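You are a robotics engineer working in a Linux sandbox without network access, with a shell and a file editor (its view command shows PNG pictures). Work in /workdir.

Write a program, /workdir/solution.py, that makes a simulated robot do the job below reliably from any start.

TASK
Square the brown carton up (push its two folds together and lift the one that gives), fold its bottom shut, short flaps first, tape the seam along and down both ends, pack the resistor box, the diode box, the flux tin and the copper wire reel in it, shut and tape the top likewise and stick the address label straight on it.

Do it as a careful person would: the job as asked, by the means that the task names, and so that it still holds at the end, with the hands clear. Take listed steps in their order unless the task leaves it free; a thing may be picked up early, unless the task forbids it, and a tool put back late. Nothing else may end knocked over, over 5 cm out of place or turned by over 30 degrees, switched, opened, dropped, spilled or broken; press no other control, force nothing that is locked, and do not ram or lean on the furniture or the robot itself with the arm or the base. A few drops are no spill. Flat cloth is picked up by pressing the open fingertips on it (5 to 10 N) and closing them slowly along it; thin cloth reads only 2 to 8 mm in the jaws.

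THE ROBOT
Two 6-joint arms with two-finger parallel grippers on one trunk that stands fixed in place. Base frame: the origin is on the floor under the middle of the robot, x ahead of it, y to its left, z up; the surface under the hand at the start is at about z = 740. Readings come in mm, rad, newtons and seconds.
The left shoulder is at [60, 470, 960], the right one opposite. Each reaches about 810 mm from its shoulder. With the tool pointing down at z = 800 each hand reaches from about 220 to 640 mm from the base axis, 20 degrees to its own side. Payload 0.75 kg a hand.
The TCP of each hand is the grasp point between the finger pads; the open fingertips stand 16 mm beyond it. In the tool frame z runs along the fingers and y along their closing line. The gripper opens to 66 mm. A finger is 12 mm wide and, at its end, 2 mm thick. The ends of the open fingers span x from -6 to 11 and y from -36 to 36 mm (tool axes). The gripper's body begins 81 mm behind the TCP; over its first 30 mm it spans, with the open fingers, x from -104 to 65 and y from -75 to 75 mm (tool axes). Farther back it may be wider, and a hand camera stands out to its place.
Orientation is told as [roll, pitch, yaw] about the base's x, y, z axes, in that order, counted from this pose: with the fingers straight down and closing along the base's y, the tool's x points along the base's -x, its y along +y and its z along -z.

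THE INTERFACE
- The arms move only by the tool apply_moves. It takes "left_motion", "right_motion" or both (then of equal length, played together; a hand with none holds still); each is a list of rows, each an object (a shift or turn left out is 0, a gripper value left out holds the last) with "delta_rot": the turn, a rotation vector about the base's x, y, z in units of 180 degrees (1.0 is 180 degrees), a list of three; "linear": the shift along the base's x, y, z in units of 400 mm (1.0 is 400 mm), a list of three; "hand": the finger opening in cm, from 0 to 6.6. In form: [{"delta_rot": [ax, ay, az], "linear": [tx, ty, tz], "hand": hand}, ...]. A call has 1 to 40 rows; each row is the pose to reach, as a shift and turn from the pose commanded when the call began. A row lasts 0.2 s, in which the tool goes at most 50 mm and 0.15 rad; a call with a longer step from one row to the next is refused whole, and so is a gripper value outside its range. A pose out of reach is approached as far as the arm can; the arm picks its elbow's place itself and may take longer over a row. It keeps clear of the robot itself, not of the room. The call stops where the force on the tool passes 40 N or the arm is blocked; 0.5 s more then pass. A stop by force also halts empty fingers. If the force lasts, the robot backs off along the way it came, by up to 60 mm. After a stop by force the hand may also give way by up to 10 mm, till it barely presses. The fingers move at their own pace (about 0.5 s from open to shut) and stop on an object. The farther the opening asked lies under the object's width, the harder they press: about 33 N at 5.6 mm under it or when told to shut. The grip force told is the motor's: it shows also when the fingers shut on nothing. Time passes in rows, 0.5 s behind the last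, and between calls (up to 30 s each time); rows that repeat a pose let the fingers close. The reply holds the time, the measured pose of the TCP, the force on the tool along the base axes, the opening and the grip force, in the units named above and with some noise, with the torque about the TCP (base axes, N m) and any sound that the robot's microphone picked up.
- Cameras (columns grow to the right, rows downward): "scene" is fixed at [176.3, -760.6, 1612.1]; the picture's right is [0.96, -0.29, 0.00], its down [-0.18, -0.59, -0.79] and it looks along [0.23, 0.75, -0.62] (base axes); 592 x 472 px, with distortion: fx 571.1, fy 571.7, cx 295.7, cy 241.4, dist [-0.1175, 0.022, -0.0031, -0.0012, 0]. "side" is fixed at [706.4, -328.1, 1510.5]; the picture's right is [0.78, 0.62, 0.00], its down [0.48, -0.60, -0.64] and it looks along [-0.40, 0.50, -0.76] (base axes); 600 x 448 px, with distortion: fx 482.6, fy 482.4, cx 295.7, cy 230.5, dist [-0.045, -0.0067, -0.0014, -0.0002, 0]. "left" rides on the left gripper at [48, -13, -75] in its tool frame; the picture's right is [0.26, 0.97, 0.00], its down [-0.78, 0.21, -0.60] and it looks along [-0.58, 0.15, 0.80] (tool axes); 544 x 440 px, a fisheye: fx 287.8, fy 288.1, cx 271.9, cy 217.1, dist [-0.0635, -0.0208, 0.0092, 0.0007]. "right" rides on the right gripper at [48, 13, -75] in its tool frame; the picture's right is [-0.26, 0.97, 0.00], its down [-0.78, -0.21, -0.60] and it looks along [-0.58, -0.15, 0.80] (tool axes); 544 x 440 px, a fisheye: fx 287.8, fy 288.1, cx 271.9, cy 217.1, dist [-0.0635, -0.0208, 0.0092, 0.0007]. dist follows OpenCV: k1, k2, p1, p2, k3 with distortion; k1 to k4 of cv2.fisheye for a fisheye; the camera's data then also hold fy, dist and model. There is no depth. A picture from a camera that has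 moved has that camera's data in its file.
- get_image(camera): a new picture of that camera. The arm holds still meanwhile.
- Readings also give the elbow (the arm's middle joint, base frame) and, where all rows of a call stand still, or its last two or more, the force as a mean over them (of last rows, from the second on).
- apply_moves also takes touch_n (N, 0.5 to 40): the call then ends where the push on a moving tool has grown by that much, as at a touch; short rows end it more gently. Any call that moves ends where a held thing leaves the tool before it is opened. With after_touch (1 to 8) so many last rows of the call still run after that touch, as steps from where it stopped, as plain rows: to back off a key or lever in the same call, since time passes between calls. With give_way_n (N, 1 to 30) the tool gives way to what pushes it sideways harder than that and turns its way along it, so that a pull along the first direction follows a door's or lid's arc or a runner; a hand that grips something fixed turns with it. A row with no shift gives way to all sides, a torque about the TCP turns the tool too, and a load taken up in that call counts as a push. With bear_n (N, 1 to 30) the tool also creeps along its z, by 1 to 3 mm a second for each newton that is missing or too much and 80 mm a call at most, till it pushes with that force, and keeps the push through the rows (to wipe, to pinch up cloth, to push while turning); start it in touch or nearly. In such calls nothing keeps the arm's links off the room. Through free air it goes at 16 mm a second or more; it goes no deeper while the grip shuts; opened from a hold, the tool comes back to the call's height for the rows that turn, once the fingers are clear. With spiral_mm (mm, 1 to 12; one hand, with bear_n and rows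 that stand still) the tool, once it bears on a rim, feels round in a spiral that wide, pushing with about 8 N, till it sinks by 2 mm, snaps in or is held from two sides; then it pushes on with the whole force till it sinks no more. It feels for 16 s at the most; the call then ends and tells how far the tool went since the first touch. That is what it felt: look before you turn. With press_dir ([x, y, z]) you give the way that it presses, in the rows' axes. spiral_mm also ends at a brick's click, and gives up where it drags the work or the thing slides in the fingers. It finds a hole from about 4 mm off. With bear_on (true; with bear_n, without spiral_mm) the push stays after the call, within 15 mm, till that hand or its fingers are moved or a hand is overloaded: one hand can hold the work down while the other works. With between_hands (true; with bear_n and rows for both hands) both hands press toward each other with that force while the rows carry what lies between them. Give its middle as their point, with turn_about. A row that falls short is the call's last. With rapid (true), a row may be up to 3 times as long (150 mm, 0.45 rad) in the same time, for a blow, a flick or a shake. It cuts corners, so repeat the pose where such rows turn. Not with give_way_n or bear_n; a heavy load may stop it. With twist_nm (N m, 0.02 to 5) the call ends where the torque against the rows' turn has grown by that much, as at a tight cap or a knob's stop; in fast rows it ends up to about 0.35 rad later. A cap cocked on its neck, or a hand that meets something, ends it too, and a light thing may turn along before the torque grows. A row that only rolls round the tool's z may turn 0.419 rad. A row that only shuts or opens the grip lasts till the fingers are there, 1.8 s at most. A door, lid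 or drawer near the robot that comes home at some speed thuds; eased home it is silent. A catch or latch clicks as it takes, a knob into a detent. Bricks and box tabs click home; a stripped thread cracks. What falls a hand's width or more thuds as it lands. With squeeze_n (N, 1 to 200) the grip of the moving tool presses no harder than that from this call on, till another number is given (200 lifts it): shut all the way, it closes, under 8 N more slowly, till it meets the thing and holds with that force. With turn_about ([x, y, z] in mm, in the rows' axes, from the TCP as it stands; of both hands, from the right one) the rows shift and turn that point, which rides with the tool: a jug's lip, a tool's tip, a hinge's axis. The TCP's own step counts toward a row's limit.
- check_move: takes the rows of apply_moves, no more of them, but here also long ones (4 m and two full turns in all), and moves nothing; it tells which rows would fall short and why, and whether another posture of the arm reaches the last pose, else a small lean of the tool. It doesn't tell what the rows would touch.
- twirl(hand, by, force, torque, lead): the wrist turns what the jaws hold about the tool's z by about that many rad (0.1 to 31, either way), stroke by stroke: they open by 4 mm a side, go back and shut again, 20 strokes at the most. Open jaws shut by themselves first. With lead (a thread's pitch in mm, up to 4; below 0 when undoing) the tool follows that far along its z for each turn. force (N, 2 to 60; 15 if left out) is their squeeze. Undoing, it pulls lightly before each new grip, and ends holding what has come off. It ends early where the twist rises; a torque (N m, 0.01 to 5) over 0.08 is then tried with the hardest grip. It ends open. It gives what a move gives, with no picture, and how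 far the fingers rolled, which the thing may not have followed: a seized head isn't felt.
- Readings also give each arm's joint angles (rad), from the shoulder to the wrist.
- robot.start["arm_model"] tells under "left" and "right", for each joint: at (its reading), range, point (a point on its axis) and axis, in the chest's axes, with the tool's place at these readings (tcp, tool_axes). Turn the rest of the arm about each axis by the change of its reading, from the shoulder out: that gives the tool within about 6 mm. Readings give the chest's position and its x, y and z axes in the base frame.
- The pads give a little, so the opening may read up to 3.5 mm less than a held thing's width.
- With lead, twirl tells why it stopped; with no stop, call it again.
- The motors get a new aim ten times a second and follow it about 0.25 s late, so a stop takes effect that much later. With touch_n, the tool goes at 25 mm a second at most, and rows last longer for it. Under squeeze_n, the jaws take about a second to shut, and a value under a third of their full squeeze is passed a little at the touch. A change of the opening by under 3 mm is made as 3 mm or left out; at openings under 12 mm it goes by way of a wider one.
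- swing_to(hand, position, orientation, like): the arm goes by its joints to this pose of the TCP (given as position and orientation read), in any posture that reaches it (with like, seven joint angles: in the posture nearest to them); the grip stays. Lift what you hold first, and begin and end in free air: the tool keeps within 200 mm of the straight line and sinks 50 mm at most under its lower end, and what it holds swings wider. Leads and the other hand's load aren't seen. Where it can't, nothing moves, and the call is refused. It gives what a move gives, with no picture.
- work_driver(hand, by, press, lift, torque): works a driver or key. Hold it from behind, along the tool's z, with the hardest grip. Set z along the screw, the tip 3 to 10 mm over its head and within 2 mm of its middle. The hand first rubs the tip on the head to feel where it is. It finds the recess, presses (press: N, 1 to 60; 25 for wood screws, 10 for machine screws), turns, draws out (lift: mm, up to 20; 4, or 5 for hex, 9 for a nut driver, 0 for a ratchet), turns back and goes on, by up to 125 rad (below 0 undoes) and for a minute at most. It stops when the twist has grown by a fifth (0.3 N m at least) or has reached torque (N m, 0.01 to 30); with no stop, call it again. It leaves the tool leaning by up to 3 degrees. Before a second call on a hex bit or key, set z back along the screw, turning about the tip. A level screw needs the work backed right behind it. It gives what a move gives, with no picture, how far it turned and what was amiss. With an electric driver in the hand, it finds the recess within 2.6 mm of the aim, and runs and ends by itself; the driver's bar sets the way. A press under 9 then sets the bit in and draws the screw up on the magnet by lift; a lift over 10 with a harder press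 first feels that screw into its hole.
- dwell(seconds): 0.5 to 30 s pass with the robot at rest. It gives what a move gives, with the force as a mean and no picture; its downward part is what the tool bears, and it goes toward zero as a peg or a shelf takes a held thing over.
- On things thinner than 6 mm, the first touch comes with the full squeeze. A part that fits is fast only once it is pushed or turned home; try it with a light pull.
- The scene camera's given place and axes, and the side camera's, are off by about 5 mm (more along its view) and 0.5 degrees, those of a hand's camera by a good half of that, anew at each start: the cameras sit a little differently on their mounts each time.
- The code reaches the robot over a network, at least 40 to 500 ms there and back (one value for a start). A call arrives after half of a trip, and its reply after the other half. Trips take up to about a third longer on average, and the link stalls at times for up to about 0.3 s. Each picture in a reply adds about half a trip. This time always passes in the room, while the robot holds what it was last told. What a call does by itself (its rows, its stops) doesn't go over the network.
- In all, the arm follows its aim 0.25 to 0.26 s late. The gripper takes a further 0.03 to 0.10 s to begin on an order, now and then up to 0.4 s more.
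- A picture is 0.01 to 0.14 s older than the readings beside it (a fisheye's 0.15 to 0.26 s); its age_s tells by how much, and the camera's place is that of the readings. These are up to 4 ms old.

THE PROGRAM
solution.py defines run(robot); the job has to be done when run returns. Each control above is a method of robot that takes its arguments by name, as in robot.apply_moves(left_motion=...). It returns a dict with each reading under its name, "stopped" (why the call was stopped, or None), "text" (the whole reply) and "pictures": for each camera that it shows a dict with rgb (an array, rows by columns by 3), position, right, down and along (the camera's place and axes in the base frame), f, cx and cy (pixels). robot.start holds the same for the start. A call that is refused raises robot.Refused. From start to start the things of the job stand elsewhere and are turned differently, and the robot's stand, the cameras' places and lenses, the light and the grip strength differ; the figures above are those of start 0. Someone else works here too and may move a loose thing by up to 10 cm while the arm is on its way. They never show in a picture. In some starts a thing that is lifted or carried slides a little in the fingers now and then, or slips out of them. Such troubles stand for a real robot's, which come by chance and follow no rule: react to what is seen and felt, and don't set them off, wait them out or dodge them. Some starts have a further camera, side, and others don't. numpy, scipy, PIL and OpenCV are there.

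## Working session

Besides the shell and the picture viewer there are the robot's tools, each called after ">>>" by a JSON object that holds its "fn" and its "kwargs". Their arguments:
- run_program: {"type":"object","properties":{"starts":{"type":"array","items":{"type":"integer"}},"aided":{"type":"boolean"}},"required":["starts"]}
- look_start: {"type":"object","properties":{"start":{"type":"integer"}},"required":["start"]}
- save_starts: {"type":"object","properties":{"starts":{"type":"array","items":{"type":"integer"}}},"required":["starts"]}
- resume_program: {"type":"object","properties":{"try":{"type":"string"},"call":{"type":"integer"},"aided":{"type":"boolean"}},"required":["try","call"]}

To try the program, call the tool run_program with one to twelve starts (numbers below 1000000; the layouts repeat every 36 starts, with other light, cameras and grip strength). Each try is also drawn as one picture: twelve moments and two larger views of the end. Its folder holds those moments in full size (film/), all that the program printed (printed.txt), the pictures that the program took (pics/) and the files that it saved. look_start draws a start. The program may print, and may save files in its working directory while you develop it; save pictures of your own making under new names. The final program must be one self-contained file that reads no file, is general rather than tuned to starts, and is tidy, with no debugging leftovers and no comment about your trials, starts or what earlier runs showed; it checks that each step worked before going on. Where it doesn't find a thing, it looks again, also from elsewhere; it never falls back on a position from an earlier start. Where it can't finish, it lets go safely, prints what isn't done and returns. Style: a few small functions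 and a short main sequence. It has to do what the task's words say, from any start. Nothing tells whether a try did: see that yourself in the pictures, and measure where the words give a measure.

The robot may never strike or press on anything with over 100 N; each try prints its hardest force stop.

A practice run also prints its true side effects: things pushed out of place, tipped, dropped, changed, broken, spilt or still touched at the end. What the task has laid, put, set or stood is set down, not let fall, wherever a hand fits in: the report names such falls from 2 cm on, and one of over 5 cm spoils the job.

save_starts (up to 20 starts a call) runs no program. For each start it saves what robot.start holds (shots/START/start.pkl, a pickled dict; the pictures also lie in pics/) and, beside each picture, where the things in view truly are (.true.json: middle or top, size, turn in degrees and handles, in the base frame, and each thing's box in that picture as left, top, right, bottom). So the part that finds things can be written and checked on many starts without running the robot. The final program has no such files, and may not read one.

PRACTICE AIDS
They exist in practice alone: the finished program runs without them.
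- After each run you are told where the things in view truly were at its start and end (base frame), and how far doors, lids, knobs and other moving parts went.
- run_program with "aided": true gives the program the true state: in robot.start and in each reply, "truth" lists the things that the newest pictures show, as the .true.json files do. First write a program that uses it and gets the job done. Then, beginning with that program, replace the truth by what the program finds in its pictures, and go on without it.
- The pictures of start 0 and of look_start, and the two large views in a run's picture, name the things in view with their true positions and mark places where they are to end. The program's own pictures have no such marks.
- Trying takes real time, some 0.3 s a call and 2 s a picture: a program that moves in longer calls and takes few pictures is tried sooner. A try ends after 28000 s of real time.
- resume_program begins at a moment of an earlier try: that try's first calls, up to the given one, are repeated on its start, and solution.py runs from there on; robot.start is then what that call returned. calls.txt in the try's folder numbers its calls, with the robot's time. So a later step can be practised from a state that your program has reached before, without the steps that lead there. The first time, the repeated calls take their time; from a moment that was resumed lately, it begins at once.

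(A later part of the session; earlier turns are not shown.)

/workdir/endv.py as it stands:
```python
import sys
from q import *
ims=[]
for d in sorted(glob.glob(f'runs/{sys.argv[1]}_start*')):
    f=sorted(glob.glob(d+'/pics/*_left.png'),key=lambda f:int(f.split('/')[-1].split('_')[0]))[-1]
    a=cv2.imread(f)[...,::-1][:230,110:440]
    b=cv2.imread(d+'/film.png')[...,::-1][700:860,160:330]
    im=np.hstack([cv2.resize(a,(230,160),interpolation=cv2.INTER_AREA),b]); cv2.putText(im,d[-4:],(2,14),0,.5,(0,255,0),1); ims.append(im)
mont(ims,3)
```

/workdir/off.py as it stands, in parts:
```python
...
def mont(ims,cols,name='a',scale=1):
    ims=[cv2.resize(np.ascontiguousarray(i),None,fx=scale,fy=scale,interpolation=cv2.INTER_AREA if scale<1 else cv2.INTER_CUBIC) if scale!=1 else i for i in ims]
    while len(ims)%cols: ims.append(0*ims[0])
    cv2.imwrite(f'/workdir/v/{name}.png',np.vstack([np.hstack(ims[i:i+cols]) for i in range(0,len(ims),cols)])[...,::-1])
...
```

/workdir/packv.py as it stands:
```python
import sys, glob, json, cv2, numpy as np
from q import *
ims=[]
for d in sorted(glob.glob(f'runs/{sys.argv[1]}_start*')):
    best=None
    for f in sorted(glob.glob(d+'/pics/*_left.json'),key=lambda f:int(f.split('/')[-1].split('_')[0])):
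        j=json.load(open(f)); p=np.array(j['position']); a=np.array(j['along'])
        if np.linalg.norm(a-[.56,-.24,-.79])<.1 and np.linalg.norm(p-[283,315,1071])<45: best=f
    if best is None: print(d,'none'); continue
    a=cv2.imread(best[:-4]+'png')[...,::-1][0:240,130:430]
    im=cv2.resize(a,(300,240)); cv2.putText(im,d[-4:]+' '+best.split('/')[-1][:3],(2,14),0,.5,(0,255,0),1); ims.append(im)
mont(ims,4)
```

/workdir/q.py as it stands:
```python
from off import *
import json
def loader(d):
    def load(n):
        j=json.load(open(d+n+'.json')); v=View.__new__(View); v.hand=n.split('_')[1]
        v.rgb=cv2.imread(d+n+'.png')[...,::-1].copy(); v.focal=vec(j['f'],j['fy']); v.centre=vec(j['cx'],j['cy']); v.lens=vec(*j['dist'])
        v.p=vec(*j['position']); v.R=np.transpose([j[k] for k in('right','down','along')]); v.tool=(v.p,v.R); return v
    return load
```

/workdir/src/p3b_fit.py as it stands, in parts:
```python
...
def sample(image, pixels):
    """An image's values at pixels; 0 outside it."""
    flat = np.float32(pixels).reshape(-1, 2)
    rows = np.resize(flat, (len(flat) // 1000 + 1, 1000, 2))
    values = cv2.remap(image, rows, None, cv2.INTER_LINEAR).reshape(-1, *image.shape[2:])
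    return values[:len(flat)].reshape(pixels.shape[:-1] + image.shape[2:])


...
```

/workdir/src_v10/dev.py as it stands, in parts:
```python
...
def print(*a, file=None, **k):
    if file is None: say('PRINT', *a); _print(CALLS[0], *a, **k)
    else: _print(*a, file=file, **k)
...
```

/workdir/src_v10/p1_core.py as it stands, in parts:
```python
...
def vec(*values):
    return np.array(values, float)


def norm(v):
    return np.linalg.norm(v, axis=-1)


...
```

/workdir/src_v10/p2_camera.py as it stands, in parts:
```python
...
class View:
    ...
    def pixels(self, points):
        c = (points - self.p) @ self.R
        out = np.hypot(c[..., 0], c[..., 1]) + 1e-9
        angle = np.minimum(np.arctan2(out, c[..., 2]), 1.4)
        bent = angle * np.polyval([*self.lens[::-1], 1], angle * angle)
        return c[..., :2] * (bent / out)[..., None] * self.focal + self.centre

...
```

>>> {"fn": "run_program", "kwargs": {"starts": [4193,4194,4195,4196,4197,4198,4199,4200,4201,4202,4203,4204], "aided": false}}

```text
start 4193: the program ran to its end; ended at 1989 s after 975 calls; force stops 0; side effects: none; picture: runs/158_start4193/film.png
truly, at the start (base frame, mm): resistor box middle [407.0, 38.0, 755.0], turned -97.0 degrees; brown carton inside top [458.0, 343.0, 818.0], turned -87.0 degrees; diode box middle [493.0, 31.0, 754.0], turned 30.0 degrees; flux tin middle [467.0, -61.0, 753.0], turned -115.0 degrees; copper wire reel middle [352.0, -98.0, 756.0], turned -175.0 degrees; address label middle [610.0, -43.0, 815.0], turned -72.0 degrees; brown carton left bottom flap middle [417.0, 376.0, 748.0], turned to 0.0 degrees (shut 90.0, open 0.0); brown carton left wall middle [501.0, 380.0, 748.0], turned to 2.0 degrees (shut 90.0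, open 0.0); brown carton front bottom flap middle [414.0, 341.0, 742.0], turned to 0.0 degrees (shut 90.0, open 0.0); red tape gun middle [485.0, 555.0, 769.0], turned 0.0 degrees; brown carton left top flap middle [586.0, 383.0, 748.0], turned to 0.0 degrees (shut 90.0, open 0.0); brown carton front top flap middle [592.0, 349.0, 742.0], turned to 0.0 degrees (shut 90.0, open 0.0); brown carton back bottom flap middle [421.0, 191.0, 751.0], turned to 0.0 degrees (shut 90.0, open 0.0); brown carton back wall middle [510.0, 195.0, 751.0], turned to 178.0 degrees (shut 90.0, open 0.0); brown carton right wall middle [511.0, 159.0, 744.0], turned to 2.0 degrees (shut 90.0, open 0.0); brown carton back top flap middle [598.0, 199.0, 751.0], turned to 0.0 degrees (shut 90.0, open 0.0)
truly, at the end (base frame, mm): brown carton middle [379.0, 83.0, 792.0], turned -158.0 degrees; resistor box middle [331.0, 111.0, 762.0], turned -67.0 degrees; brown carton inside top [351.0, 154.0, 748.0], turned -158.0 degrees; diode box middle [392.0, 127.0, 760.0], turned -66.0 degrees; flux tin middle [299.0, 180.0, 760.0], turned 58.0 degrees; copper wire reel middle [348.0, 201.0, 762.0], turned 11.0 degrees; address label middle [361.0, 123.0, 845.0], turned -68.0 degrees; green banana plug middle [348.0, -225.0, 746.0], turned 90.0 degrees; black banana plug middle [379.0, -192.0, 746.0], turned 90.0 degrees; red banana plug middle [410.0, -227.0, 746.0], turned 90.0 degrees; blue banana plug middle [441.0, -189.0, 746.0], turned 90.0 degrees; brown carton back top flap middle [330.0, 188.0, 843.0], turned to 90.3 degrees (shut 90.0, open 0.0); yellow banana plug middle [472.0, -223.0, 746.0], turned 90.0 degrees; brown carton back wall middle [316.0, 223.0, 792.0], turned to 92.6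 degrees (shut 90.0, open 0.0); brown carton left top flap middle [417.0, 179.0, 835.0], turned to 96.9 degrees (shut 90.0, open 0.0); red tape gun middle [489.0, 550.0, 769.0], turned 0.0 degrees
truly, parts that move: brown carton left bottom flap turns from 90 (shut) to 0 (open) degrees: 0 at the start, 0 to 165.6 on the way, 89.7 at the end; brown carton left wall turns from 90 (shut) to 0 (open) degrees: 2 at the start, 2 to 135 on the way, 87.4 at the end; brown carton front bottom flap turns from 90 (shut) to 0 (open) degrees: 0 at the start, -1.5 to 90.5 on the way, 90 at the end; brown carton left top flap turns from 90 (shut) to 0 (open) degrees: 0 at the start, -8.7 to 164.1 on the way, 96.9 at the end; brown carton front top flap turns from 90 (shut) to 0 (open) degrees: 0 at the start, -97.3 to 90.5 on the way, 90.5 at the end; brown carton back bottom flap turns from 90 (shut) to 0 (open) degrees: 0 at the start, -7.4 to 90.5 on the way, 90 at the end; brown carton back wall turns from 90 (shut) to 0 (open) degrees: 178 at the start, 45 to 178 on the way, 92.6 at the end; brown carton right wall turns from 90 (shut) to 0 (open) degrees: 2 at the start, 2 to 135 on the way, 87.4 at the end
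move the diode box out of the way: it is not in the fingers
pack the goods: stopped in row 5 (left hand): the held thing left the tool; the commanded pose is now the measured one
put the tape gun back: stopped in row 9 (left hand): the held thing left the tool; the commanded pose is now the measured one

start 4194: the program ran to its end; ended at 1694 s after 871 calls; force stops 0; side effects: none; picture: runs/158_start4194/film.png
truly, at the start (base frame, mm): resistor box middle [325.0, 7.0, 755.0], turned -105.0 degrees; brown carton inside top [364.0, 343.0, 818.0], turned -98.0 degrees; diode box middle [444.0, 5.0, 754.0], turned 0.0 degrees; flux tin middle [417.0, -90.0, 753.0], turned -132.0 degrees; copper wire reel middle [336.0, -118.0, 756.0], turned -172.0 degrees; address label middle [542.0, -64.0, 815.0], turned -73.0 degrees; brown carton left bottom flap middle [329.0, 383.0, 748.0], turned to 0.0 degrees (shut 90.0, open 0.0); brown carton front bottom flap middle [320.0, 349.0, 742.0], turned to 0.0 degrees (shut 90.0, open 0.0); brown carton left wall middle [413.0, 372.0, 748.0], turned to 2.0 degrees (shut 90.0, open 0.0); brown carton back bottom flap middle [299.0, 201.0, 751.0], turned to 0.0 degrees (shut 90.0, open 0.0); brown carton back wall middle [387.0, 188.0, 751.0], turned to 178.0 degrees (shut 90.0, open 0.0); brown carton right bottom flap middle [298.0, 165.0, 744.0], turned to -0.0 degrees (shut 90.0, open 0.0); brown carton left top flap middle [497.0, 360.0, 748.0], turned to 0.0 degrees (shut 90.0, open 0.0); brown carton right wall middle [382.0, 153.0, 744.0], turned to 2.0 degrees (shut 90.0, open 0.0); brown carton front top flap middle [496.0, 324.0, 742.0], turned to 0.0 degrees (shut 90.0, open 0.0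); brown carton back top flap middle [475.0, 176.0, 751.0], turned to 0.0 degrees (shut 90.0, open 0.0)
truly, at the end (base frame, mm): brown carton middle [409.0, 121.0, 792.0], turned -147.0 degrees; resistor box middle [360.0, 142.0, 761.0], turned -57.0 degrees; brown carton inside top [368.0, 185.0, 748.0], turned -147.0 degrees; diode box middle [414.0, 166.0, 760.0], turned -55.0 degrees; flux tin middle [310.0, 200.0, 760.0], turned 27.0 degrees; copper wire reel middle [353.0, 230.0, 761.0], turned 11.0 degrees; address label middle [382.0, 156.0, 845.0], turned -57.0 degrees; green banana plug middle [298.0, -225.0, 746.0], turned 90.0 degrees; red banana plug middle [360.0, -227.0, 746.0], turned 90.0 degrees; black banana plug middle [329.0, -192.0, 746.0], turned 90.0 degrees; brown carton back top flap middle [341.0, 214.0, 843.0], turned to 90.2 degrees (shut 90.0, open 0.0); blue banana plug middle [391.0, -189.0, 746.0], turned 90.0 degrees; yellow banana plug middle [422.0, -223.0, 746.0], turned 90.0 degrees; brown carton left top flap middle [428.0, 222.0, 833.0], turned to 98.5 degrees (shut 90.0, open 0.0); brown carton back wall middle [321.0, 246.0, 792.0], turned to 92.5 degrees (shut 90.0, open 0.0); brown carton front top flap middle [389.0, 153.0, 843.0], turned to 90.5 degrees (shut 90.0, open 0.0)
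truly, parts that move: brown carton left bottom flap turns from 90 (shut) to 0 (open) degrees: 0 at the start, 0 to 164.2 on the way, 89.7 at the end; brown carton front bottom flap turns from 90 (shut) to 0 (open) degrees: 0 at the start, -1.5 to 90.5 on the way, 90 at the end; brown carton left wall turns from 90 (shut) to 0 (open) degrees: 2 at the start, 2 to 135 on the way, 87.5 at the end; brown carton back bottom flap turns from 90 (shut) to 0 (open) degrees: 0 at the start, -7.7 to 90.5 on the way, 90 at the end; brown carton back wall turns from 90 (shut) to 0 (open) degrees: 178 at the start, 45 to 178 on the way, 92.5 at the end; brown carton right bottom flap turns from 90 (shut) to 0 (open) degrees: -0 at the start, -0 to 164 on the way, 89.7 at the end; brown carton left top flap turns from 90 (shut) to 0 (open) degrees: 0 at the start, -7.1 to 164.6 on the way, 98.5 at the end; brown carton right wall turns from 90 (shut) to 0 (open) degrees: 2 at the start, 2 to 135 on the way, 87.5 at the end
tape the seam: stopped in row 11 (left hand): the held thing left the tool; the commanded pose is now the measured one

start 4195: the program ran to its end; ended at 1795 s after 871 calls; force stops 0; side effects: none; picture: runs/158_start4195/film.png
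truly, at the start (base frame, mm): resistor box middle [322.0, 27.0, 755.0], turned -10.0 degrees; brown carton inside top [393.0, 340.0, 818.0], turned -87.0 degrees; diode box middle [448.0, 18.0, 754.0], turned -138.0 degrees; flux tin middle [478.0, -74.0, 753.0], turned -55.0 degrees; copper wire reel middle [348.0, -57.0, 756.0], turned 129.0 degrees; address label middle [589.0, -52.0, 815.0], turned -71.0 degrees; brown carton left bottom flap middle [351.0, 374.0, 748.0], turned to 0.0 degrees (shut 90.0, open 0.0); red tape gun middle [428.0, 538.0, 769.0], turned -1.0 degrees; brown carton left wall middle [436.0, 377.0, 748.0], turned to 2.0 degrees (shut 90.0, open 0.0); brown carton front bottom flap middle [349.0, 338.0, 742.0], turned to 0.0 degrees (shut 90.0, open 0.0); brown carton left top flap middle [521.0, 381.0, 748.0], turned to 0.0 degrees (shut 90.0, open 0.0); brown carton front top flap middle [527.0, 346.0, 742.0], turned to 0.0 degrees (shut 90.0, open 0.0); brown carton right bottom flap middle [361.0, 154.0, 744.0], turned to -0.0 degrees (shut 90.0, open 0.0); black banana plug middle [329.0, -192.0, 746.0], turned 90.0 degrees; brown carton back bottom flap middle [356.0, 189.0, 751.0], turned to 0.0 degrees (shut 90.0, open 0.0); blue banana plug middle [391.0, -189.0, 746.0], turned 90.0 degrees
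truly, at the end (base frame, mm): brown carton middle [417.0, 121.0, 792.0], turned -147.0 degrees; resistor box middle [363.0, 139.0, 762.0], turned 125.0 degrees; brown carton inside top [374.0, 185.0, 748.0], turned -147.0 degrees; diode box middle [420.0, 166.0, 760.0], turned -54.0 degrees; flux tin middle [307.0, 194.0, 760.0], turned 102.0 degrees; copper wire reel middle [360.0, 231.0, 762.0], turned -121.0 degrees; address label middle [390.0, 154.0, 845.0], turned -57.0 degrees; green banana plug middle [298.0, -225.0, 746.0], turned 90.0 degrees; red banana plug middle [360.0, -227.0, 746.0], turned 90.0 degrees; black banana plug middle [329.0, -192.0, 746.0], turned 90.0 degrees; brown carton back top flap middle [348.0, 213.0, 843.0], turned to 90.2 degrees (shut 90.0, open 0.0); blue banana plug middle [391.0, -189.0, 746.0], turned 90.0 degrees; yellow banana plug middle [422.0, -223.0, 746.0], turned 90.0 degrees; brown carton left top flap middle [434.0, 222.0, 835.0], turned to 96.7 degrees (shut 90.0, open 0.0); brown carton back wall middle [327.0, 245.0, 792.0], turned to 92.5 degrees (shut 90.0, open 0.0); red tape gun middle [432.0, 537.0, 769.0], turned -2.0 degrees
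truly, parts that move: brown carton left bottom flap turns from 90 (shut) to 0 (open) degrees: 0 at the start, 0 to 165.7 on the way, 89.7 at the end; brown carton left wall turns from 90 (shut) to 0 (open) degrees: 2 at the start, 2 to 135 on the way, 87.5 at the end; brown carton front bottom flap turns from 90 (shut) to 0 (open) degrees: 0 at the start, -1.5 to 90.5 on the way, 90 at the end; brown carton left top flap turns from 90 (shut) to 0 (open) degrees: 0 at the start, -5.5 to 165 on the way, 96.7 at the end; brown carton front top flap turns from 90 (shut) to 0 (open) degrees: 0 at the start, -98.8 to 90.5 on the way, 90.5 at the end; brown carton right bottom flap turns from 90 (shut) to 0 (open) degrees: -0 at the start, -0 to 164.9 on the way, 89.7 at the end; brown carton back bottom flap turns from 90 (shut) to 0 (open) degrees: 0 at the start, -7.1 to 90.6 on the way, 90 at the end; brown carton right wall turns from 90 (shut) to 0 (open) degrees: 2 at the start, 2 to 135 on the way, 87.5 at the end

start 4196: the program ran to its end; ended at 1587 s after 817 calls; force stops 0; side effects: none; picture: runs/158_start4196/film.png
truly, at the start (base frame, mm): resistor box middle [341.0, 6.0, 755.0], turned -85.0 degrees; brown carton inside top [356.0, 352.0, 818.0], turned -91.0 degrees; diode box middle [430.0, -1.0, 754.0], turned 12.0 degrees; flux tin middle [426.0, -81.0, 753.0], turned 2.0 degrees; copper wire reel middle [338.0, -101.0, 756.0], turned 170.0 degrees; address label middle [549.0, 13.0, 815.0], turned -102.0 degrees; brown carton left bottom flap middle [317.0, 388.0, 748.0], turned to 0.0 degrees (shut 90.0, open 0.0); brown carton front bottom flap middle [312.0, 353.0, 742.0], turned to 0.0 degrees (shut 90.0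, open 0.0); brown carton left wall middle [402.0, 386.0, 748.0], turned to 2.0 degrees (shut 90.0, open 0.0); brown carton back bottom flap middle [310.0, 203.0, 751.0], turned to 0.0 degrees (shut 90.0, open 0.0); brown carton back wall middle [399.0, 201.0, 751.0], turned to 178.0 degrees (shut 90.0, open 0.0); brown carton left top flap middle [486.0, 385.0, 748.0], turned to 0.0 degrees (shut 90.0, open 0.0); brown carton front top flap middle [490.0, 350.0, 742.0], turned to 0.0 degrees (shut 90.0, open 0.0); brown carton right bottom flap middle [313.0, 168.0, 744.0], turned to -0.0 degrees (shut 90.0, open 0.0); brown carton right wall middle [398.0, 166.0, 744.0], turned to 2.0 degrees (shut 90.0, open 0.0); wiring chart middle [688.0, -390.0, 894.0], turned -90.0 degrees
truly, at the end (base frame, mm): brown carton middle [433.0, 126.0, 792.0], turned -146.0 degrees; resistor box middle [380.0, 143.0, 762.0], turned -54.0 degrees; brown carton inside top [390.0, 189.0, 748.0], turned -146.0 degrees; diode box middle [435.0, 169.0, 760.0], turned -55.0 degrees; flux tin middle [327.0, 200.0, 760.0], turned 161.0 degrees; copper wire reel middle [378.0, 237.0, 762.0], turned 29.0 degrees; address label middle [403.0, 162.0, 845.0], turned -55.0 degrees; green banana plug middle [298.0, -224.0, 746.0], turned 90.0 degrees; red banana plug middle [360.0, -226.0, 746.0], turned 90.0 degrees; black banana plug middle [329.0, -191.0, 746.0], turned 90.0 degrees; brown carton back top flap middle [362.0, 217.0, 843.0], turned to 90.1 degrees (shut 90.0, open 0.0); blue banana plug middle [391.0, -188.0, 746.0], turned 90.0 degrees; yellow banana plug middle [422.0, -222.0, 746.0], turned 90.0 degrees; brown carton left top flap middle [449.0, 227.0, 837.0], turned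 to 93.6 degrees (shut 90.0, open 0.0); brown carton back wall middle [341.0, 249.0, 792.0], turned to 92.6 degrees (shut 90.0, open 0.0); red tape gun middle [436.0, 547.0, 769.0], turned -2.0 degrees
truly, parts that move: brown carton left bottom flap turns from 90 (shut) to 0 (open) degrees: 0 at the start, 0 to 159.3 on the way, 89.7 at the end; brown carton front bottom flap turns from 90 (shut) to 0 (open) degrees: 0 at the start, -2.3 to 90.4 on the way, 90 at the end; brown carton left wall turns from 90 (shut) to 0 (open) degrees: 2 at the start, 2 to 135 on the way, 87.4 at the end; brown carton back bottom flap turns from 90 (shut) to 0 (open) degrees: 0 at the start, -6.2 to 90.5 on the way, 90 at the end; brown carton back wall turns from 90 (shut) to 0 (open) degrees: 178 at the start, 45 to 178 on the way, 92.6 at the end; brown carton left top flap turns from 90 (shut) to 0 (open) degrees: 0 at the start, -5.6 to 159.6 on the way, 93.6 at the end; brown carton front top flap turns from 90 (shut) to 0 (open) degrees: 0 at the start, -92.9 to 90.4 on the way, 90.4 at the end; brown carton right bottom flap turns from 90 (shut) to 0 (open) degrees: -0 at the start, -0 to 159.2 on the way, 89.7 at the end

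start 4197: the program ran to its end; ended at 1705 s after 924 calls; force stops 0; side effects: none; picture: runs/158_start4197/film.png
truly, at the start (base frame, mm): brown carton middle [495.0, 331.0, 742.0], turned -116.0 degrees; resistor box middle [304.0, 41.0, 755.0], turned -77.0 degrees; brown carton inside top [455.0, 350.0, 818.0], turned -116.0 degrees; diode box middle [466.0, -55.0, 754.0], turned 100.0 degrees; flux tin middle [580.0, 101.0, 753.0], turned 154.0 degrees; copper wire reel middle [313.0, -118.0, 756.0], turned 109.0 degrees; address label middle [560.0, -25.0, 815.0], turned -110.0 degrees; brown carton left bottom flap middle [433.0, 399.0, 748.0], turned to 0.0 degrees (shut 90.0, open 0.0); brown carton front bottom flap middle [415.0, 369.0, 742.0], turned to 0.0 degrees (shut 90.0, open 0.0); red tape gun middle [459.0, 541.0, 769.0], turned 0.0 degrees; blue banana plug middle [391.0, -189.0, 746.0], turned 90.0 degrees; black banana plug middle [329.0, -192.0, 746.0], turned 90.0 degrees; brown carton left wall middle [510.0, 362.0, 748.0], turned to 2.0 degrees (shut 90.0, open 0.0); brown carton right wall middle [415.0, 163.0, 744.0], turned to 2.0 degrees (shut 90.0, open 0.0); label feeder middle [584.0, -33.0, 777.0], turned -110.0 degrees; red banana plug middle [360.0, -227.0, 746.0], turned 90.0 degrees
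truly, at the end (base frame, mm): brown carton middle [437.0, 122.0, 792.0], turned -146.0 degrees; resistor box middle [385.0, 143.0, 761.0], turned -51.0 degrees; brown carton inside top [393.0, 185.0, 748.0], turned -146.0 degrees; diode box middle [433.0, 165.0, 760.0], turned -54.0 degrees; flux tin middle [328.0, 196.0, 760.0], turned -77.0 degrees; copper wire reel middle [379.0, 228.0, 762.0], turned -64.0 degrees; address label middle [407.0, 155.0, 845.0], turned -54.0 degrees; green banana plug middle [298.0, -225.0, 746.0], turned 90.0 degrees; red banana plug middle [360.0, -227.0, 746.0], turned 90.0 degrees; black banana plug middle [329.0, -192.0, 746.0], turned 90.0 degrees; blue banana plug middle [385.0, -191.0, 746.0], turned -7.0 degrees; brown carton back top flap middle [366.0, 214.0, 843.0], turned to 90.2 degrees (shut 90.0, open 0.0); yellow banana plug middle [422.0, -223.0, 746.0], turned 90.0 degrees; brown carton left top flap middle [453.0, 224.0, 835.0], turned to 96.4 degrees (shut 90.0, open 0.0); brown carton back wall middle [345.0, 245.0, 792.0], turned to 92.5 degrees (shut 90.0, open 0.0); red tape gun middle [461.0, 536.0, 769.0], turned -1.0 degrees
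truly, parts that move: brown carton left bottom flap turns from 90 (shut) to 0 (open) degrees: 0 at the start, 0 to 163.5 on the way, 89.7 at the end; brown carton front bottom flap turns from 90 (shut) to 0 (open) degrees: 0 at the start, -1.5 to 90.5 on the way, 90 at the end; brown carton left wall turns from 90 (shut) to 0 (open) degrees: 2 at the start, 2 to 135 on the way, 87.5 at the end; brown carton right wall turns from 90 (shut) to 0 (open) degrees: 2 at the start, 2 to 135 on the way, 87.5 at the end; brown carton right bottom flap turns from 90 (shut) to 0 (open) degrees: -0 at the start, -0 to 164.4 on the way, 89.7 at the end; brown carton back wall turns from 90 (shut) to 0 (open) degrees: 178 at the start, 45 to 178 on the way, 92.5 at the end; brown carton right top flap turns from 90 (shut) to 0 (open) degrees: -0 at the start, -0 to 167.1 on the way, 97.2 at the end; brown carton back top flap turns from 90 (shut) to 0 (open) degrees: 0 at the start, -97.1 to 90.5 on the way, 90.2 at the end
pack the goods: a finger comes down on something

start 4198: the program ran to its end; ended at 1572 s after 827 calls; force stops 0; side effects: none; picture: runs/158_start4198/film.png
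truly, at the start (base frame, mm): resistor box middle [287.0, 18.0, 755.0], turned -78.0 degrees; brown carton inside top [395.0, 345.0, 818.0], turned -90.0 degrees; diode box middle [409.0, 29.0, 754.0], turned -115.0 degrees; flux tin middle [416.0, -98.0, 753.0], turned -76.0 degrees; copper wire reel middle [320.0, -96.0, 756.0], turned -90.0 degrees; address label middle [545.0, -25.0, 815.0], turned -90.0 degrees; brown carton left wall middle [440.0, 380.0, 748.0], turned to 2.0 degrees (shut 90.0, open 0.0); brown carton left top flap middle [525.0, 380.0, 748.0], turned to 0.0 degrees (shut 90.0, open 0.0); brown carton left bottom flap middle [355.0, 380.0, 748.0], turned to 0.0 degrees (shut 90.0, open 0.0); brown carton front top flap middle [529.0, 345.0, 742.0], turned to 0.0 degrees (shut 90.0, open 0.0); red tape gun middle [444.0, 550.0, 769.0], turned 0.0 degrees; brown carton front bottom flap middle [351.0, 345.0, 742.0], turned to 0.0 degrees (shut 90.0, open 0.0); brown carton back wall middle [440.0, 195.0, 751.0], turned to 178.0 degrees (shut 90.0, open 0.0); brown carton back top flap middle [529.0, 195.0, 751.0], turned to 0.0 degrees (shut 90.0, open 0.0); brown carton back bottom flap middle [351.0, 195.0, 751.0], turned to 0.0 degrees (shut 90.0, open 0.0); brown carton right bottom flap middle [355.0, 160.0, 744.0], turned to -0.0 degrees (shut 90.0, open 0.0)
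truly, at the end (base frame, mm): brown carton middle [422.0, 122.0, 792.0], turned -147.0 degrees; resistor box middle [371.0, 142.0, 761.0], turned -54.0 degrees; diode box middle [432.0, 171.0, 761.0], turned -55.0 degrees; flux tin middle [322.0, 202.0, 760.0], turned 113.0 degrees; copper wire reel middle [365.0, 232.0, 762.0], turned 142.0 degrees; address label middle [395.0, 157.0, 845.0], turned -56.0 degrees; green banana plug middle [298.0, -225.0, 746.0], turned 90.0 degrees; red banana plug middle [360.0, -227.0, 746.0], turned 90.0 degrees; black banana plug middle [329.0, -192.0, 746.0], turned 90.0 degrees; brown carton back top flap middle [353.0, 214.0, 843.0], turned to 90.1 degrees (shut 90.0, open 0.0); blue banana plug middle [391.0, -189.0, 746.0], turned 90.0 degrees; yellow banana plug middle [422.0, -223.0, 746.0], turned 90.0 degrees; brown carton left top flap middle [440.0, 223.0, 835.0], turned to 96.0 degrees (shut 90.0, open 0.0); brown carton back wall middle [332.0, 246.0, 792.0], turned to 92.6 degrees (shut 90.0, open 0.0); red tape gun middle [444.0, 551.0, 769.0], turned -1.0 degrees; brown carton front top flap middle [401.0, 154.0, 843.0], turned to 90.5 degrees (shut 90.0, open 0.0)
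truly, parts that move: brown carton left wall turns from 90 (shut) to 0 (open) degrees: 2 at the start, 2 to 135 on the way, 87.4 at the end; brown carton left top flap turns from 90 (shut) to 0 (open) degrees: 0 at the start, -5.1 to 163.9 on the way, 96 at the end; brown carton left bottom flap turns from 90 (shut) to 0 (open) degrees: 0 at the start, 0 to 166.4 on the way, 89.7 at the end; brown carton front top flap turns from 90 (shut) to 0 (open) degrees: 0 at the start, -92.2 to 90.5 on the way, 90.5 at the end; brown carton front bottom flap turns from 90 (shut) to 0 (open) degrees: 0 at the start, -3.3 to 90.6 on the way, 90 at the end; brown carton back wall turns from 90 (shut) to 0 (open) degrees: 178 at the start, 45 to 178 on the way, 92.6 at the end; brown carton back top flap turns from 90 (shut) to 0 (open) degrees: 0 at the start, -96.2 to 90.5 on the way, 90.1 at the end; brown carton back bottom flap turns from 90 (shut) to 0 (open) degrees: 0 at the start, -7.4 to 90.6 on the way, 90 at the end

start 4199: the program ran to its end; ended at 1582 s after 840 calls; force stops 0; side effects: none; picture: runs/158_start4199/film.png
truly, at the start (base frame, mm): resistor box middle [306.0, 105.0, 755.0], turned -119.0 degrees; brown carton inside top [478.0, 312.0, 818.0], turned -79.0 degrees; diode box middle [409.0, 62.0, 754.0], turned 116.0 degrees; flux tin middle [431.0, -81.0, 753.0], turned -70.0 degrees; copper wire reel middle [317.0, -64.0, 756.0], turned -94.0 degrees; address label middle [538.0, -31.0, 815.0], turned -120.0 degrees; brown carton left bottom flap middle [432.0, 339.0, 748.0], turned to 0.0 degrees (shut 90.0, open 0.0); brown carton front bottom flap middle [434.0, 304.0, 742.0], turned to 0.0 degrees (shut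 90.0, open 0.0); brown carton left wall middle [515.0, 355.0, 748.0], turned to 2.0 degrees (shut 90.0, open 0.0); brown carton back bottom flap middle [462.0, 157.0, 751.0], turned to 0.0 degrees (shut 90.0, open 0.0); brown carton right bottom flap middle [473.0, 123.0, 744.0], turned to -0.0 degrees (shut 90.0, open 0.0); brown carton back wall middle [550.0, 173.0, 751.0], turned to 178.0 degrees (shut 90.0, open 0.0); brown carton left top flap middle [599.0, 371.0, 748.0], turned to 0.0 degrees (shut 90.0, open 0.0); brown carton right wall middle [556.0, 139.0, 744.0], turned to 2.0 degrees (shut 90.0, open 0.0); brown carton front top flap middle [609.0, 337.0, 742.0], turned to 0.0 degrees (shut 90.0, open 0.0); black banana plug middle [329.0, -191.0, 746.0], turned 90.0 degrees
truly, at the end (base frame, mm): brown carton middle [420.0, 123.0, 792.0], turned -146.0 degrees; resistor box middle [368.0, 141.0, 761.0], turned -56.0 degrees; brown carton inside top [377.0, 186.0, 748.0], turned -146.0 degrees; diode box middle [423.0, 168.0, 760.0], turned -55.0 degrees; flux tin middle [321.0, 200.0, 760.0], turned 69.0 degrees; copper wire reel middle [364.0, 231.0, 762.0], turned 18.0 degrees; address label middle [394.0, 156.0, 845.0], turned -55.0 degrees; green banana plug middle [298.0, -224.0, 746.0], turned 90.0 degrees; red banana plug middle [360.0, -226.0, 746.0], turned 90.0 degrees; black banana plug middle [329.0, -191.0, 746.0], turned 90.0 degrees; brown carton back top flap middle [350.0, 215.0, 843.0], turned to 90.3 degrees (shut 90.0, open 0.0); blue banana plug middle [391.0, -188.0, 746.0], turned 90.0 degrees; yellow banana plug middle [422.0, -222.0, 746.0], turned 90.0 degrees; brown carton left top flap middle [437.0, 225.0, 832.0],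 turned to 100.7 degrees (shut 90.0, open 0.0); brown carton back wall middle [329.0, 247.0, 792.0], turned to 92.6 degrees (shut 90.0, open 0.0); brown carton left wall middle [467.0, 247.0, 792.0], turned to 87.4 degrees (shut 90.0, open 0.0)
truly, parts that move: brown carton left bottom flap turns from 90 (shut) to 0 (open) degrees: 0 at the start, 0 to 168.1 on the way, 89.7 at the end; brown carton front bottom flap turns from 90 (shut) to 0 (open) degrees: 0 at the start, -2 to 90.6 on the way, 90 at the end; brown carton left wall turns from 90 (shut) to 0 (open) degrees: 2 at the start, 2 to 135 on the way, 87.4 at the end; brown carton back bottom flap turns from 90 (shut) to 0 (open) degrees: 0 at the start, -8.8 to 90.7 on the way, 90 at the end; brown carton right bottom flap turns from 90 (shut) to 0 (open) degrees: -0 at the start, -0 to 169.7 on the way, 89.7 at the end; brown carton back wall turns from 90 (shut) to 0 (open) degrees: 178 at the start, 45 to 178 on the way, 92.6 at the end; brown carton left top flap turns from 90 (shut) to 0 (open) degrees: 0 at the start, -9.1 to 167.5 on the way, 100.7 at the end; brown carton right wall turns from 90 (shut) to 0 (open) degrees: 2 at the start, 2 to 135 on the way, 87.4 at the end

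start 4200: the program ran to its end; ended at 1837 s after 841 calls; force stops 0; side effects: none; picture: runs/158_start4200/film.png
truly, at the start (base frame, mm): resistor box middle [359.0, 74.0, 755.0], turned -103.0 degrees; brown carton inside top [445.0, 395.0, 818.0], turned -90.0 degrees; diode box middle [467.0, 33.0, 754.0], turned -85.0 degrees; flux tin middle [447.0, -55.0, 753.0], turned 159.0 degrees; copper wire reel middle [333.0, -67.0, 756.0], turned -12.0 degrees; address label middle [558.0, 74.0, 815.0], turned -93.0 degrees; brown carton left bottom flap middle [405.0, 430.0, 748.0], turned to 0.0 degrees (shut 90.0, open 0.0); brown carton front bottom flap middle [401.0, 395.0, 742.0], turned to 0.0 degrees (shut 90.0, open 0.0); brown carton left wall middle [490.0, 430.0, 748.0], turned to 2.0 degrees (shut 90.0, open 0.0); red tape gun middle [491.0, 591.0, 769.0], turned 1.0 degrees; brown carton back bottom flap middle [401.0, 245.0, 751.0], turned to 0.0 degrees (shut 90.0, open 0.0); brown carton left top flap middle [575.0, 430.0, 748.0], turned to 0.0 degrees (shut 90.0, open 0.0); brown carton front top flap middle [579.0, 395.0, 742.0], turned to 0.0 degrees (shut 90.0, open 0.0); brown carton back wall middle [490.0, 245.0, 751.0], turned to 178.0 degrees (shut 90.0, open 0.0); brown carton right bottom flap middle [405.0, 210.0, 744.0], turned to -0.0 degrees (shut 90.0, open 0.0); brown carton right wall middle [490.0, 210.0, 744.0], turned to 2.0 degrees (shut 90.0, open 0.0)
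truly, at the end (base frame, mm): brown carton middle [420.0, 118.0, 792.0], turned -147.0 degrees; resistor box middle [367.0, 136.0, 762.0], turned -56.0 degrees; brown carton inside top [378.0, 183.0, 748.0], turned -147.0 degrees; diode box middle [425.0, 164.0, 760.0], turned 125.0 degrees; flux tin middle [322.0, 201.0, 760.0], turned -13.0 degrees; copper wire reel middle [367.0, 230.0, 762.0], turned -140.0 degrees; address label middle [391.0, 154.0, 845.0], turned -57.0 degrees; brown carton back top flap middle [352.0, 212.0, 843.0], turned to 90.2 degrees (shut 90.0, open 0.0); green banana plug middle [348.0, -175.0, 746.0], turned 90.0 degrees; brown carton left top flap middle [438.0, 220.0, 834.0], turned to 98.3 degrees (shut 90.0, open 0.0); red banana plug middle [410.0, -177.0, 746.0], turned 90.0 degrees; brown carton back wall middle [331.0, 244.0, 792.0], turned to 92.5 degrees (shut 90.0, open 0.0); black banana plug middle [379.0, -142.0, 746.0], turned 90.0 degrees; blue banana plug middle [441.0, -139.0, 746.0], turned 90.0 degrees; yellow banana plug middle [472.0, -173.0, 746.0], turned 90.0 degrees; brown carton left wall middle [469.0, 242.0, 792.0], turned to 87.5 degrees (shut 90.0, open 0.0)
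truly, parts that move: brown carton left bottom flap turns from 90 (shut) to 0 (open) degrees: 0 at the start, 0 to 167.2 on the way, 89.7 at the end; brown carton front bottom flap turns from 90 (shut) to 0 (open) degrees: 0 at the start, -1.5 to 90.5 on the way, 90 at the end; brown carton left wall turns from 90 (shut) to 0 (open) degrees: 2 at the start, 2 to 135 on the way, 87.5 at the end; brown carton back bottom flap turns from 90 (shut) to 0 (open) degrees: 0 at the start, -8.5 to 90.5 on the way, 90 at the end; brown carton left top flap turns from 90 (shut) to 0 (open) degrees: 0 at the start, -9.6 to 164.5 on the way, 98.3 at the end; brown carton front top flap turns from 90 (shut) to 0 (open) degrees: 0 at the start, -94.5 to 90.6 on the way, 90.6 at the end; brown carton back wall turns from 90 (shut) to 0 (open) degrees: 178 at the start, 45 to 178 on the way, 92.5 at the end; brown carton right bottom flap turns from 90 (shut) to 0 (open) degrees: -0 at the start, -0 to 164.3 on the way, 89.7 at the end

start 4201: the program ran to its end; ended at 1988 s after 831 calls; force stops 0; side effects: none; picture: runs/158_start4201/film.png
truly, at the start (base frame, mm): resistor box middle [315.0, 19.0, 755.0], turned -76.0 degrees; brown carton inside top [373.0, 317.0, 818.0], turned -59.0 degrees; diode box middle [421.0, 21.0, 754.0], turned 30.0 degrees; flux tin middle [412.0, -70.0, 753.0], turned -144.0 degrees; copper wire reel middle [297.0, -85.0, 756.0], turned 110.0 degrees; address label middle [561.0, 2.0, 815.0], turned -98.0 degrees; brown carton left bottom flap middle [320.0, 326.0, 748.0], turned to 0.0 degrees (shut 90.0, open 0.0); brown carton left wall middle [393.0, 371.0, 748.0], turned to 2.0 degrees (shut 90.0,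 open 0.0); brown carton front bottom flap middle [335.0, 294.0, 742.0], turned to 0.0 degrees (shut 90.0, open 0.0); blue banana plug middle [391.0, -189.0, 746.0], turned 90.0 degrees; brown carton right bottom flap middle [435.0, 138.0, 744.0], turned to -0.0 degrees (shut 90.0, open 0.0); black banana plug middle [329.0, -192.0, 746.0], turned 90.0 degrees; brown carton left top flap middle [465.0, 415.0, 748.0], turned to 0.0 degrees (shut 90.0, open 0.0); brown carton back bottom flap middle [413.0, 166.0, 751.0], turned to 0.0 degrees (shut 90.0, open 0.0); label feeder middle [587.0, -2.0, 777.0], turned -98.0 degrees; brown carton front top flap middle [487.0, 387.0, 742.0], turned to 0.0 degrees (shut 90.0, open 0.0)
truly, at the end (base frame, mm): brown carton middle [419.0, 123.0, 792.0], turned -146.0 degrees; resistor box middle [366.0, 141.0, 762.0], turned -55.0 degrees; brown carton inside top [376.0, 187.0, 748.0], turned -146.0 degrees; diode box middle [418.0, 165.0, 760.0], turned -55.0 degrees; flux tin middle [310.0, 197.0, 760.0], turned 42.0 degrees; copper wire reel middle [365.0, 234.0, 762.0], turned -36.0 degrees; address label middle [395.0, 157.0, 845.0], turned -56.0 degrees; green banana plug middle [298.0, -225.0, 746.0], turned 90.0 degrees; red banana plug middle [360.0, -227.0, 746.0], turned 90.0 degrees; black banana plug middle [329.0, -192.0, 746.0], turned 90.0 degrees; blue banana plug middle [391.0, -189.0, 746.0], turned 90.0 degrees; brown carton back top flap middle [350.0, 216.0, 843.0], turned to 90.2 degrees (shut 90.0, open 0.0); yellow banana plug middle [422.0, -223.0, 746.0], turned 90.0 degrees; brown carton left top flap middle [436.0, 225.0, 835.0], turned to 96.2 degrees (shut 90.0, open 0.0); brown carton back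 wall middle [328.0, 248.0, 792.0], turned to 92.5 degrees (shut 90.0, open 0.0); brown carton left wall middle [467.0, 248.0, 792.0], turned to 87.5 degrees (shut 90.0, open 0.0)
truly, parts that move: brown carton left bottom flap turns from 90 (shut) to 0 (open) degrees: 0 at the start, 0 to 164.1 on the way, 89.7 at the end; brown carton left wall turns from 90 (shut) to 0 (open) degrees: 2 at the start, 2 to 135 on the way, 87.5 at the end; brown carton front bottom flap turns from 90 (shut) to 0 (open) degrees: 0 at the start, -1.2 to 90.5 on the way, 90 at the end; brown carton right bottom flap turns from 90 (shut) to 0 (open) degrees: -0 at the start, -0 to 162.1 on the way, 89.7 at the end; brown carton left top flap turns from 90 (shut) to 0 (open) degrees: 0 at the start, -6.9 to 162.4 on the way, 96.2 at the end; brown carton back bottom flap turns from 90 (shut) to 0 (open) degrees: 0 at the start, -7.8 to 90.6 on the way, 90 at the end; brown carton front top flap turns from 90 (shut) to 0 (open) degrees: 0 at the start, -95.5 to 90.5 on the way, 90.5 at the end; brown carton right wall turns from 90 (shut) to 0 (open) degrees: 2 at the start, 2 to 135 on the way, 87.5 at the end

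start 4202: the program ran to its end; ended at 1570 s after 817 calls; force stops 0; side effects: none; picture: runs/158_start4202/film.png
truly, at the start (base frame, mm): resistor box middle [296.0, 47.0, 755.0], turned -65.0 degrees; brown carton inside top [386.0, 372.0, 818.0], turned -86.0 degrees; diode box middle [401.0, 43.0, 754.0], turned 1.0 degrees; flux tin middle [446.0, -40.0, 753.0], turned 83.0 degrees; copper wire reel middle [353.0, -50.0, 756.0], turned 106.0 degrees; address label middle [530.0, -24.0, 815.0], turned -89.0 degrees; brown carton right bottom flap middle [359.0, 185.0, 744.0], turned to -0.0 degrees (shut 90.0, open 0.0); black banana plug middle [329.0, -142.0, 746.0], turned 90.0 degrees; brown carton back bottom flap middle [352.0, 220.0, 751.0], turned to 0.0 degrees (shut 90.0, open 0.0); blue banana plug middle [391.0, -139.0, 746.0], turned 90.0 degrees; brown carton left bottom flap middle [344.0, 405.0, 748.0], turned to 0.0 degrees (shut 90.0, open 0.0); green banana plug middle [298.0, -175.0, 746.0], turned 90.0 degrees; brown carton front bottom flap middle [342.0, 369.0, 742.0], turned to 0.0 degrees (shut 90.0, open 0.0); brown carton right wall middle [443.0, 191.0, 744.0], turned to 2.0 degrees (shut 90.0, open 0.0); red banana plug middle [360.0, -177.0, 746.0], turned 90.0 degrees; brown carton left wall middle [428.0, 410.0, 748.0], turned to 2.0 degrees (shut 90.0, open 0.0)
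truly, at the end (base frame, mm): brown carton middle [417.0, 120.0, 792.0], turned -146.0 degrees; resistor box middle [367.0, 139.0, 761.0], turned -55.0 degrees; brown carton inside top [374.0, 183.0, 748.0], turned -146.0 degrees; diode box middle [418.0, 163.0, 760.0], turned -56.0 degrees; flux tin middle [311.0, 197.0, 760.0], turned -148.0 degrees; address label middle [390.0, 153.0, 845.0], turned -56.0 degrees; green banana plug middle [298.0, -175.0, 746.0], turned 90.0 degrees; red banana plug middle [360.0, -177.0, 746.0], turned 90.0 degrees; brown carton back top flap middle [347.0, 212.0, 843.0], turned to 90.2 degrees (shut 90.0, open 0.0); black banana plug middle [329.0, -142.0, 746.0], turned 90.0 degrees; brown carton left top flap middle [434.0, 222.0, 834.0], turned to 97.7 degrees (shut 90.0, open 0.0); yellow banana plug middle [422.0, -173.0, 746.0], turned 90.0 degrees; brown carton back wall middle [326.0, 244.0, 792.0], turned to 92.6 degrees (shut 90.0, open 0.0); blue banana plug middle [391.0, -139.0, 746.0], turned 90.0 degrees; brown carton left wall middle [464.0, 244.0, 792.0], turned to 87.4 degrees (shut 90.0, open 0.0); brown carton front top flap middle [395.0, 151.0, 843.0], turned to 90.5 degrees (shut 90.0, open 0.0)
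truly, parts that move: brown carton right bottom flap turns from 90 (shut) to 0 (open) degrees: -0 at the start, -0 to 164.7 on the way, 89.7 at the end; brown carton back bottom flap turns from 90 (shut) to 0 (open) degrees: 0 at the start, -7.6 to 90.5 on the way, 90 at the end; brown carton left bottom flap turns from 90 (shut) to 0 (open) degrees: 0 at the start, 0 to 165.3 on the way, 89.7 at the end; brown carton front bottom flap turns from 90 (shut) to 0 (open) degrees: 0 at the start, -1.5 to 90.5 on the way, 90 at the end; brown carton right wall turns from 90 (shut) to 0 (open) degrees: 2 at the start, 2 to 135 on the way, 87.4 at the end; brown carton left wall turns from 90 (shut) to 0 (open) degrees: 2 at the start, 2 to 135 on the way, 87.4 at the end; brown carton back wall turns from 90 (shut) to 0 (open) degrees: 178 at the start, 45 to 178 on the way, 92.6 at the end; brown carton right top flap turns from 90 (shut) to 0 (open) degrees: -0 at the start, -0 to 165.9 on the way, 97.8 at the end

start 4203: the program ran to its end; ended at 1612 s after 805 calls; force stops 0; side effects: none; picture: runs/158_start4203/film.png
truly, at the start (base frame, mm): resistor box middle [334.0, 86.0, 755.0], turned -73.0 degrees; brown carton inside top [496.0, 320.0, 818.0], turned -85.0 degrees; diode box middle [425.0, 26.0, 754.0], turned -120.0 degrees; flux tin middle [442.0, -86.0, 753.0], turned 62.0 degrees; copper wire reel middle [322.0, -114.0, 756.0], turned -93.0 degrees; address label middle [555.0, -63.0, 815.0], turned -88.0 degrees; brown carton left bottom flap middle [452.0, 351.0, 748.0], turned to 0.0 degrees (shut 90.0, open 0.0); brown carton front bottom flap middle [451.0, 316.0, 742.0], turned to 0.0 degrees (shut 90.0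, open 0.0); brown carton left wall middle [537.0, 359.0, 748.0], turned to 2.0 degrees (shut 90.0, open 0.0); brown carton back bottom flap middle [465.0, 167.0, 751.0], turned to 0.0 degrees (shut 90.0, open 0.0); red tape gun middle [437.0, 543.0, 769.0], turned -3.0 degrees; brown carton back wall middle [554.0, 175.0, 751.0], turned to 178.0 degrees (shut 90.0, open 0.0); brown carton right bottom flap middle [472.0, 132.0, 744.0], turned to -0.0 degrees (shut 90.0, open 0.0); brown carton left top flap middle [621.0, 367.0, 748.0], turned to 0.0 degrees (shut 90.0, open 0.0); brown carton front top flap middle [628.0, 333.0, 742.0], turned to 0.0 degrees (shut 90.0, open 0.0); brown carton right wall middle [557.0, 140.0, 744.0], turned to 2.0 degrees (shut 90.0, open 0.0)
truly, at the end (base frame, mm): brown carton middle [432.0, 122.0, 792.0], turned -146.0 degrees; resistor box middle [375.0, 137.0, 762.0], turned -57.0 degrees; brown carton inside top [390.0, 186.0, 748.0], turned -146.0 degrees; diode box middle [437.0, 169.0, 760.0], turned -54.0 degrees; flux tin middle [327.0, 199.0, 760.0], turned -141.0 degrees; copper wire reel middle [375.0, 233.0, 762.0], turned 121.0 degrees; address label middle [405.0, 157.0, 845.0], turned -56.0 degrees; green banana plug middle [298.0, -225.0, 746.0], turned 90.0 degrees; red banana plug middle [360.0, -227.0, 746.0], turned 90.0 degrees; black banana plug middle [329.0, -192.0, 746.0], turned 90.0 degrees; brown carton back top flap middle [363.0, 214.0, 843.0], turned to 90.1 degrees (shut 90.0, open 0.0); blue banana plug middle [391.0, -189.0, 746.0], turned 90.0 degrees; yellow banana plug middle [422.0, -223.0, 746.0], turned 90.0 degrees; brown carton left top flap middle [449.0, 224.0, 837.0], turned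 to 93.8 degrees (shut 90.0, open 0.0); brown carton back wall middle [341.0, 246.0, 792.0], turned to 92.6 degrees (shut 90.0, open 0.0); red tape gun middle [442.0, 539.0, 769.0], turned -3.0 degrees
truly, parts that move: brown carton left bottom flap turns from 90 (shut) to 0 (open) degrees: 0 at the start, 0 to 163.8 on the way, 89.7 at the end; brown carton front bottom flap turns from 90 (shut) to 0 (open) degrees: 0 at the start, -1.5 to 90.5 on the way, 90 at the end; brown carton left wall turns from 90 (shut) to 0 (open) degrees: 2 at the start, 2 to 135 on the way, 87.4 at the end; brown carton back bottom flap turns from 90 (shut) to 0 (open) degrees: 0 at the start, -6.7 to 90.5 on the way, 90 at the end; brown carton back wall turns from 90 (shut) to 0 (open) degrees: 178 at the start, 45 to 178 on the way, 92.6 at the end; brown carton right bottom flap turns from 90 (shut) to 0 (open) degrees: -0 at the start, -0 to 162.2 on the way, 89.7 at the end; brown carton left top flap turns from 90 (shut) to 0 (open) degrees: 0 at the start, -6.1 to 164.8 on the way, 93.8 at the end; brown carton front top flap turns from 90 (shut) to 0 (open) degrees: 0 at the start, -96 to 90.4 on the way, 90.4 at the end

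start 4204: the program ran to its end; ended at 1649 s after 879 calls; force stops 0; side effects: none; picture: runs/158_start4204/film.png
truly, at the start (base frame, mm): resistor box middle [319.0, -6.0, 755.0], turned -98.0 degrees; brown carton inside top [458.0, 327.0, 818.0], turned -114.0 degrees; diode box middle [448.0, 5.0, 754.0], turned -107.0 degrees; flux tin middle [433.0, -108.0, 753.0], turned 84.0 degrees; copper wire reel middle [314.0, -115.0, 756.0], turned -93.0 degrees; address label middle [549.0, -23.0, 815.0], turned -100.0 degrees; brown carton left bottom flap middle [436.0, 375.0, 748.0], turned to 0.0 degrees (shut 90.0, open 0.0); brown carton front bottom flap middle [418.0, 344.0, 742.0], turned to 0.0 degrees (shut 90.0, open 0.0); brown carton left wall middle [513.0, 341.0, 748.0], turned to 2.0 degrees (shut 90.0, open 0.0); black banana plug middle [329.0, -191.0, 746.0], turned 90.0 degrees; brown carton back bottom flap middle [358.0, 207.0, 751.0], turned to 0.0 degrees (shut 90.0, open 0.0); blue banana plug middle [391.0, -188.0, 746.0], turned 90.0 degrees; green banana plug middle [298.0, -224.0, 746.0], turned 90.0 degrees; red tape gun middle [451.0, 541.0, 769.0], turned -1.0 degrees; red banana plug middle [360.0, -226.0, 746.0], turned 90.0 degrees; brown carton back wall middle [440.0, 171.0, 751.0], turned to 178.0 degrees (shut 90.0, open 0.0)
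truly, at the end (base frame, mm): brown carton middle [417.0, 129.0, 792.0], turned -145.0 degrees; resistor box middle [367.0, 149.0, 761.0], turned -54.0 degrees; brown carton inside top [373.0, 192.0, 748.0], turned -145.0 degrees; diode box middle [420.0, 175.0, 760.0], turned -53.0 degrees; flux tin middle [319.0, 205.0, 760.0], turned -100.0 degrees; copper wire reel middle [359.0, 239.0, 762.0], turned 125.0 degrees; address label middle [390.0, 165.0, 845.0], turned -55.0 degrees; green banana plug middle [298.0, -224.0, 746.0], turned 90.0 degrees; red banana plug middle [360.0, -226.0, 746.0], turned 90.0 degrees; black banana plug middle [329.0, -191.0, 746.0], turned 90.0 degrees; blue banana plug middle [391.0, -188.0, 746.0], turned 90.0 degrees; brown carton back top flap middle [345.0, 220.0, 843.0], turned to 90.2 degrees (shut 90.0, open 0.0); yellow banana plug middle [422.0, -222.0, 746.0], turned 90.0 degrees; brown carton left top flap middle [432.0, 231.0, 834.0], turned to 98.2 degrees (shut 90.0, open 0.0); brown carton back wall middle [323.0, 251.0, 792.0], turned to 92.6 degrees (shut 90.0, open 0.0); red tape gun middle [449.0, 538.0, 769.0], turned 0.0 degrees
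truly, parts that move: brown carton left bottom flap turns from 90 (shut) to 0 (open) degrees: 0 at the start, 0 to 163.5 on the way, 89.7 at the end; brown carton front bottom flap turns from 90 (shut) to 0 (open) degrees: 0 at the start, -1.5 to 90.5 on the way, 90 at the end; brown carton left wall turns from 90 (shut) to 0 (open) degrees: 2 at the start, 2 to 135 on the way, 87.4 at the end; brown carton back bottom flap turns from 90 (shut) to 0 (open) degrees: 0 at the start, -7.1 to 90.5 on the way, 90 at the end; brown carton back wall turns from 90 (shut) to 0 (open) degrees: 178 at the start, 45 to 178 on the way, 92.6 at the end; brown carton right bottom flap turns from 90 (shut) to 0 (open) degrees: -0 at the start, -0 to 164.5 on the way, 89.7 at the end; brown carton right wall turns from 90 (shut) to 0 (open) degrees: 2 at the start, 2 to 135 on the way, 87.4 at the end; brown carton back top flap turns from 90 (shut) to 0 (open) degrees: 0 at the start, -96.3 to 90.5 on the way, 90.2 at the end
```

```bash
cd /workdir && python3 endv.py 158 && cp v/a.png v/end.png && python3 packv.py 158 && cp v/a.png v/pack.png && python3 - <<'E'
import cv2, numpy as np, glob, json
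from q import *
num=lambda f:int(f.split('/')[-1].split('_')[0])
fs=sorted(glob.glob('runs/158_start4197/pics/*_right.png'),key=num)
ims=[]
for f in fs:
    j=json.load(open(f[:-3]+'json')); v=loader('')
    L=loader(f.rsplit('/',1)[0]+'/'); v=L(f.split('/')[-1][:-4])
    P=vec(385,-195,746)
    if (P-v.p)@v.R[:,2]/norm(P-v.p)<.65 or norm(P-v.p)>480: continue
    u,w=np.meshgrid(np.arange(-90,110,.8),np.arange(110,-110,-.8))
    im=sample(v.rgb,v.pixels(P+np.stack([u,w,0*u],-1))).copy()
    cv2.putText(im,f.split('/')[-1][:-4],(2,14),0,.5,(0,255,0),1); ims.append(im)
print(len(ims)); mont(ims[-18:],6,'plug')
E
```

```text
15
```

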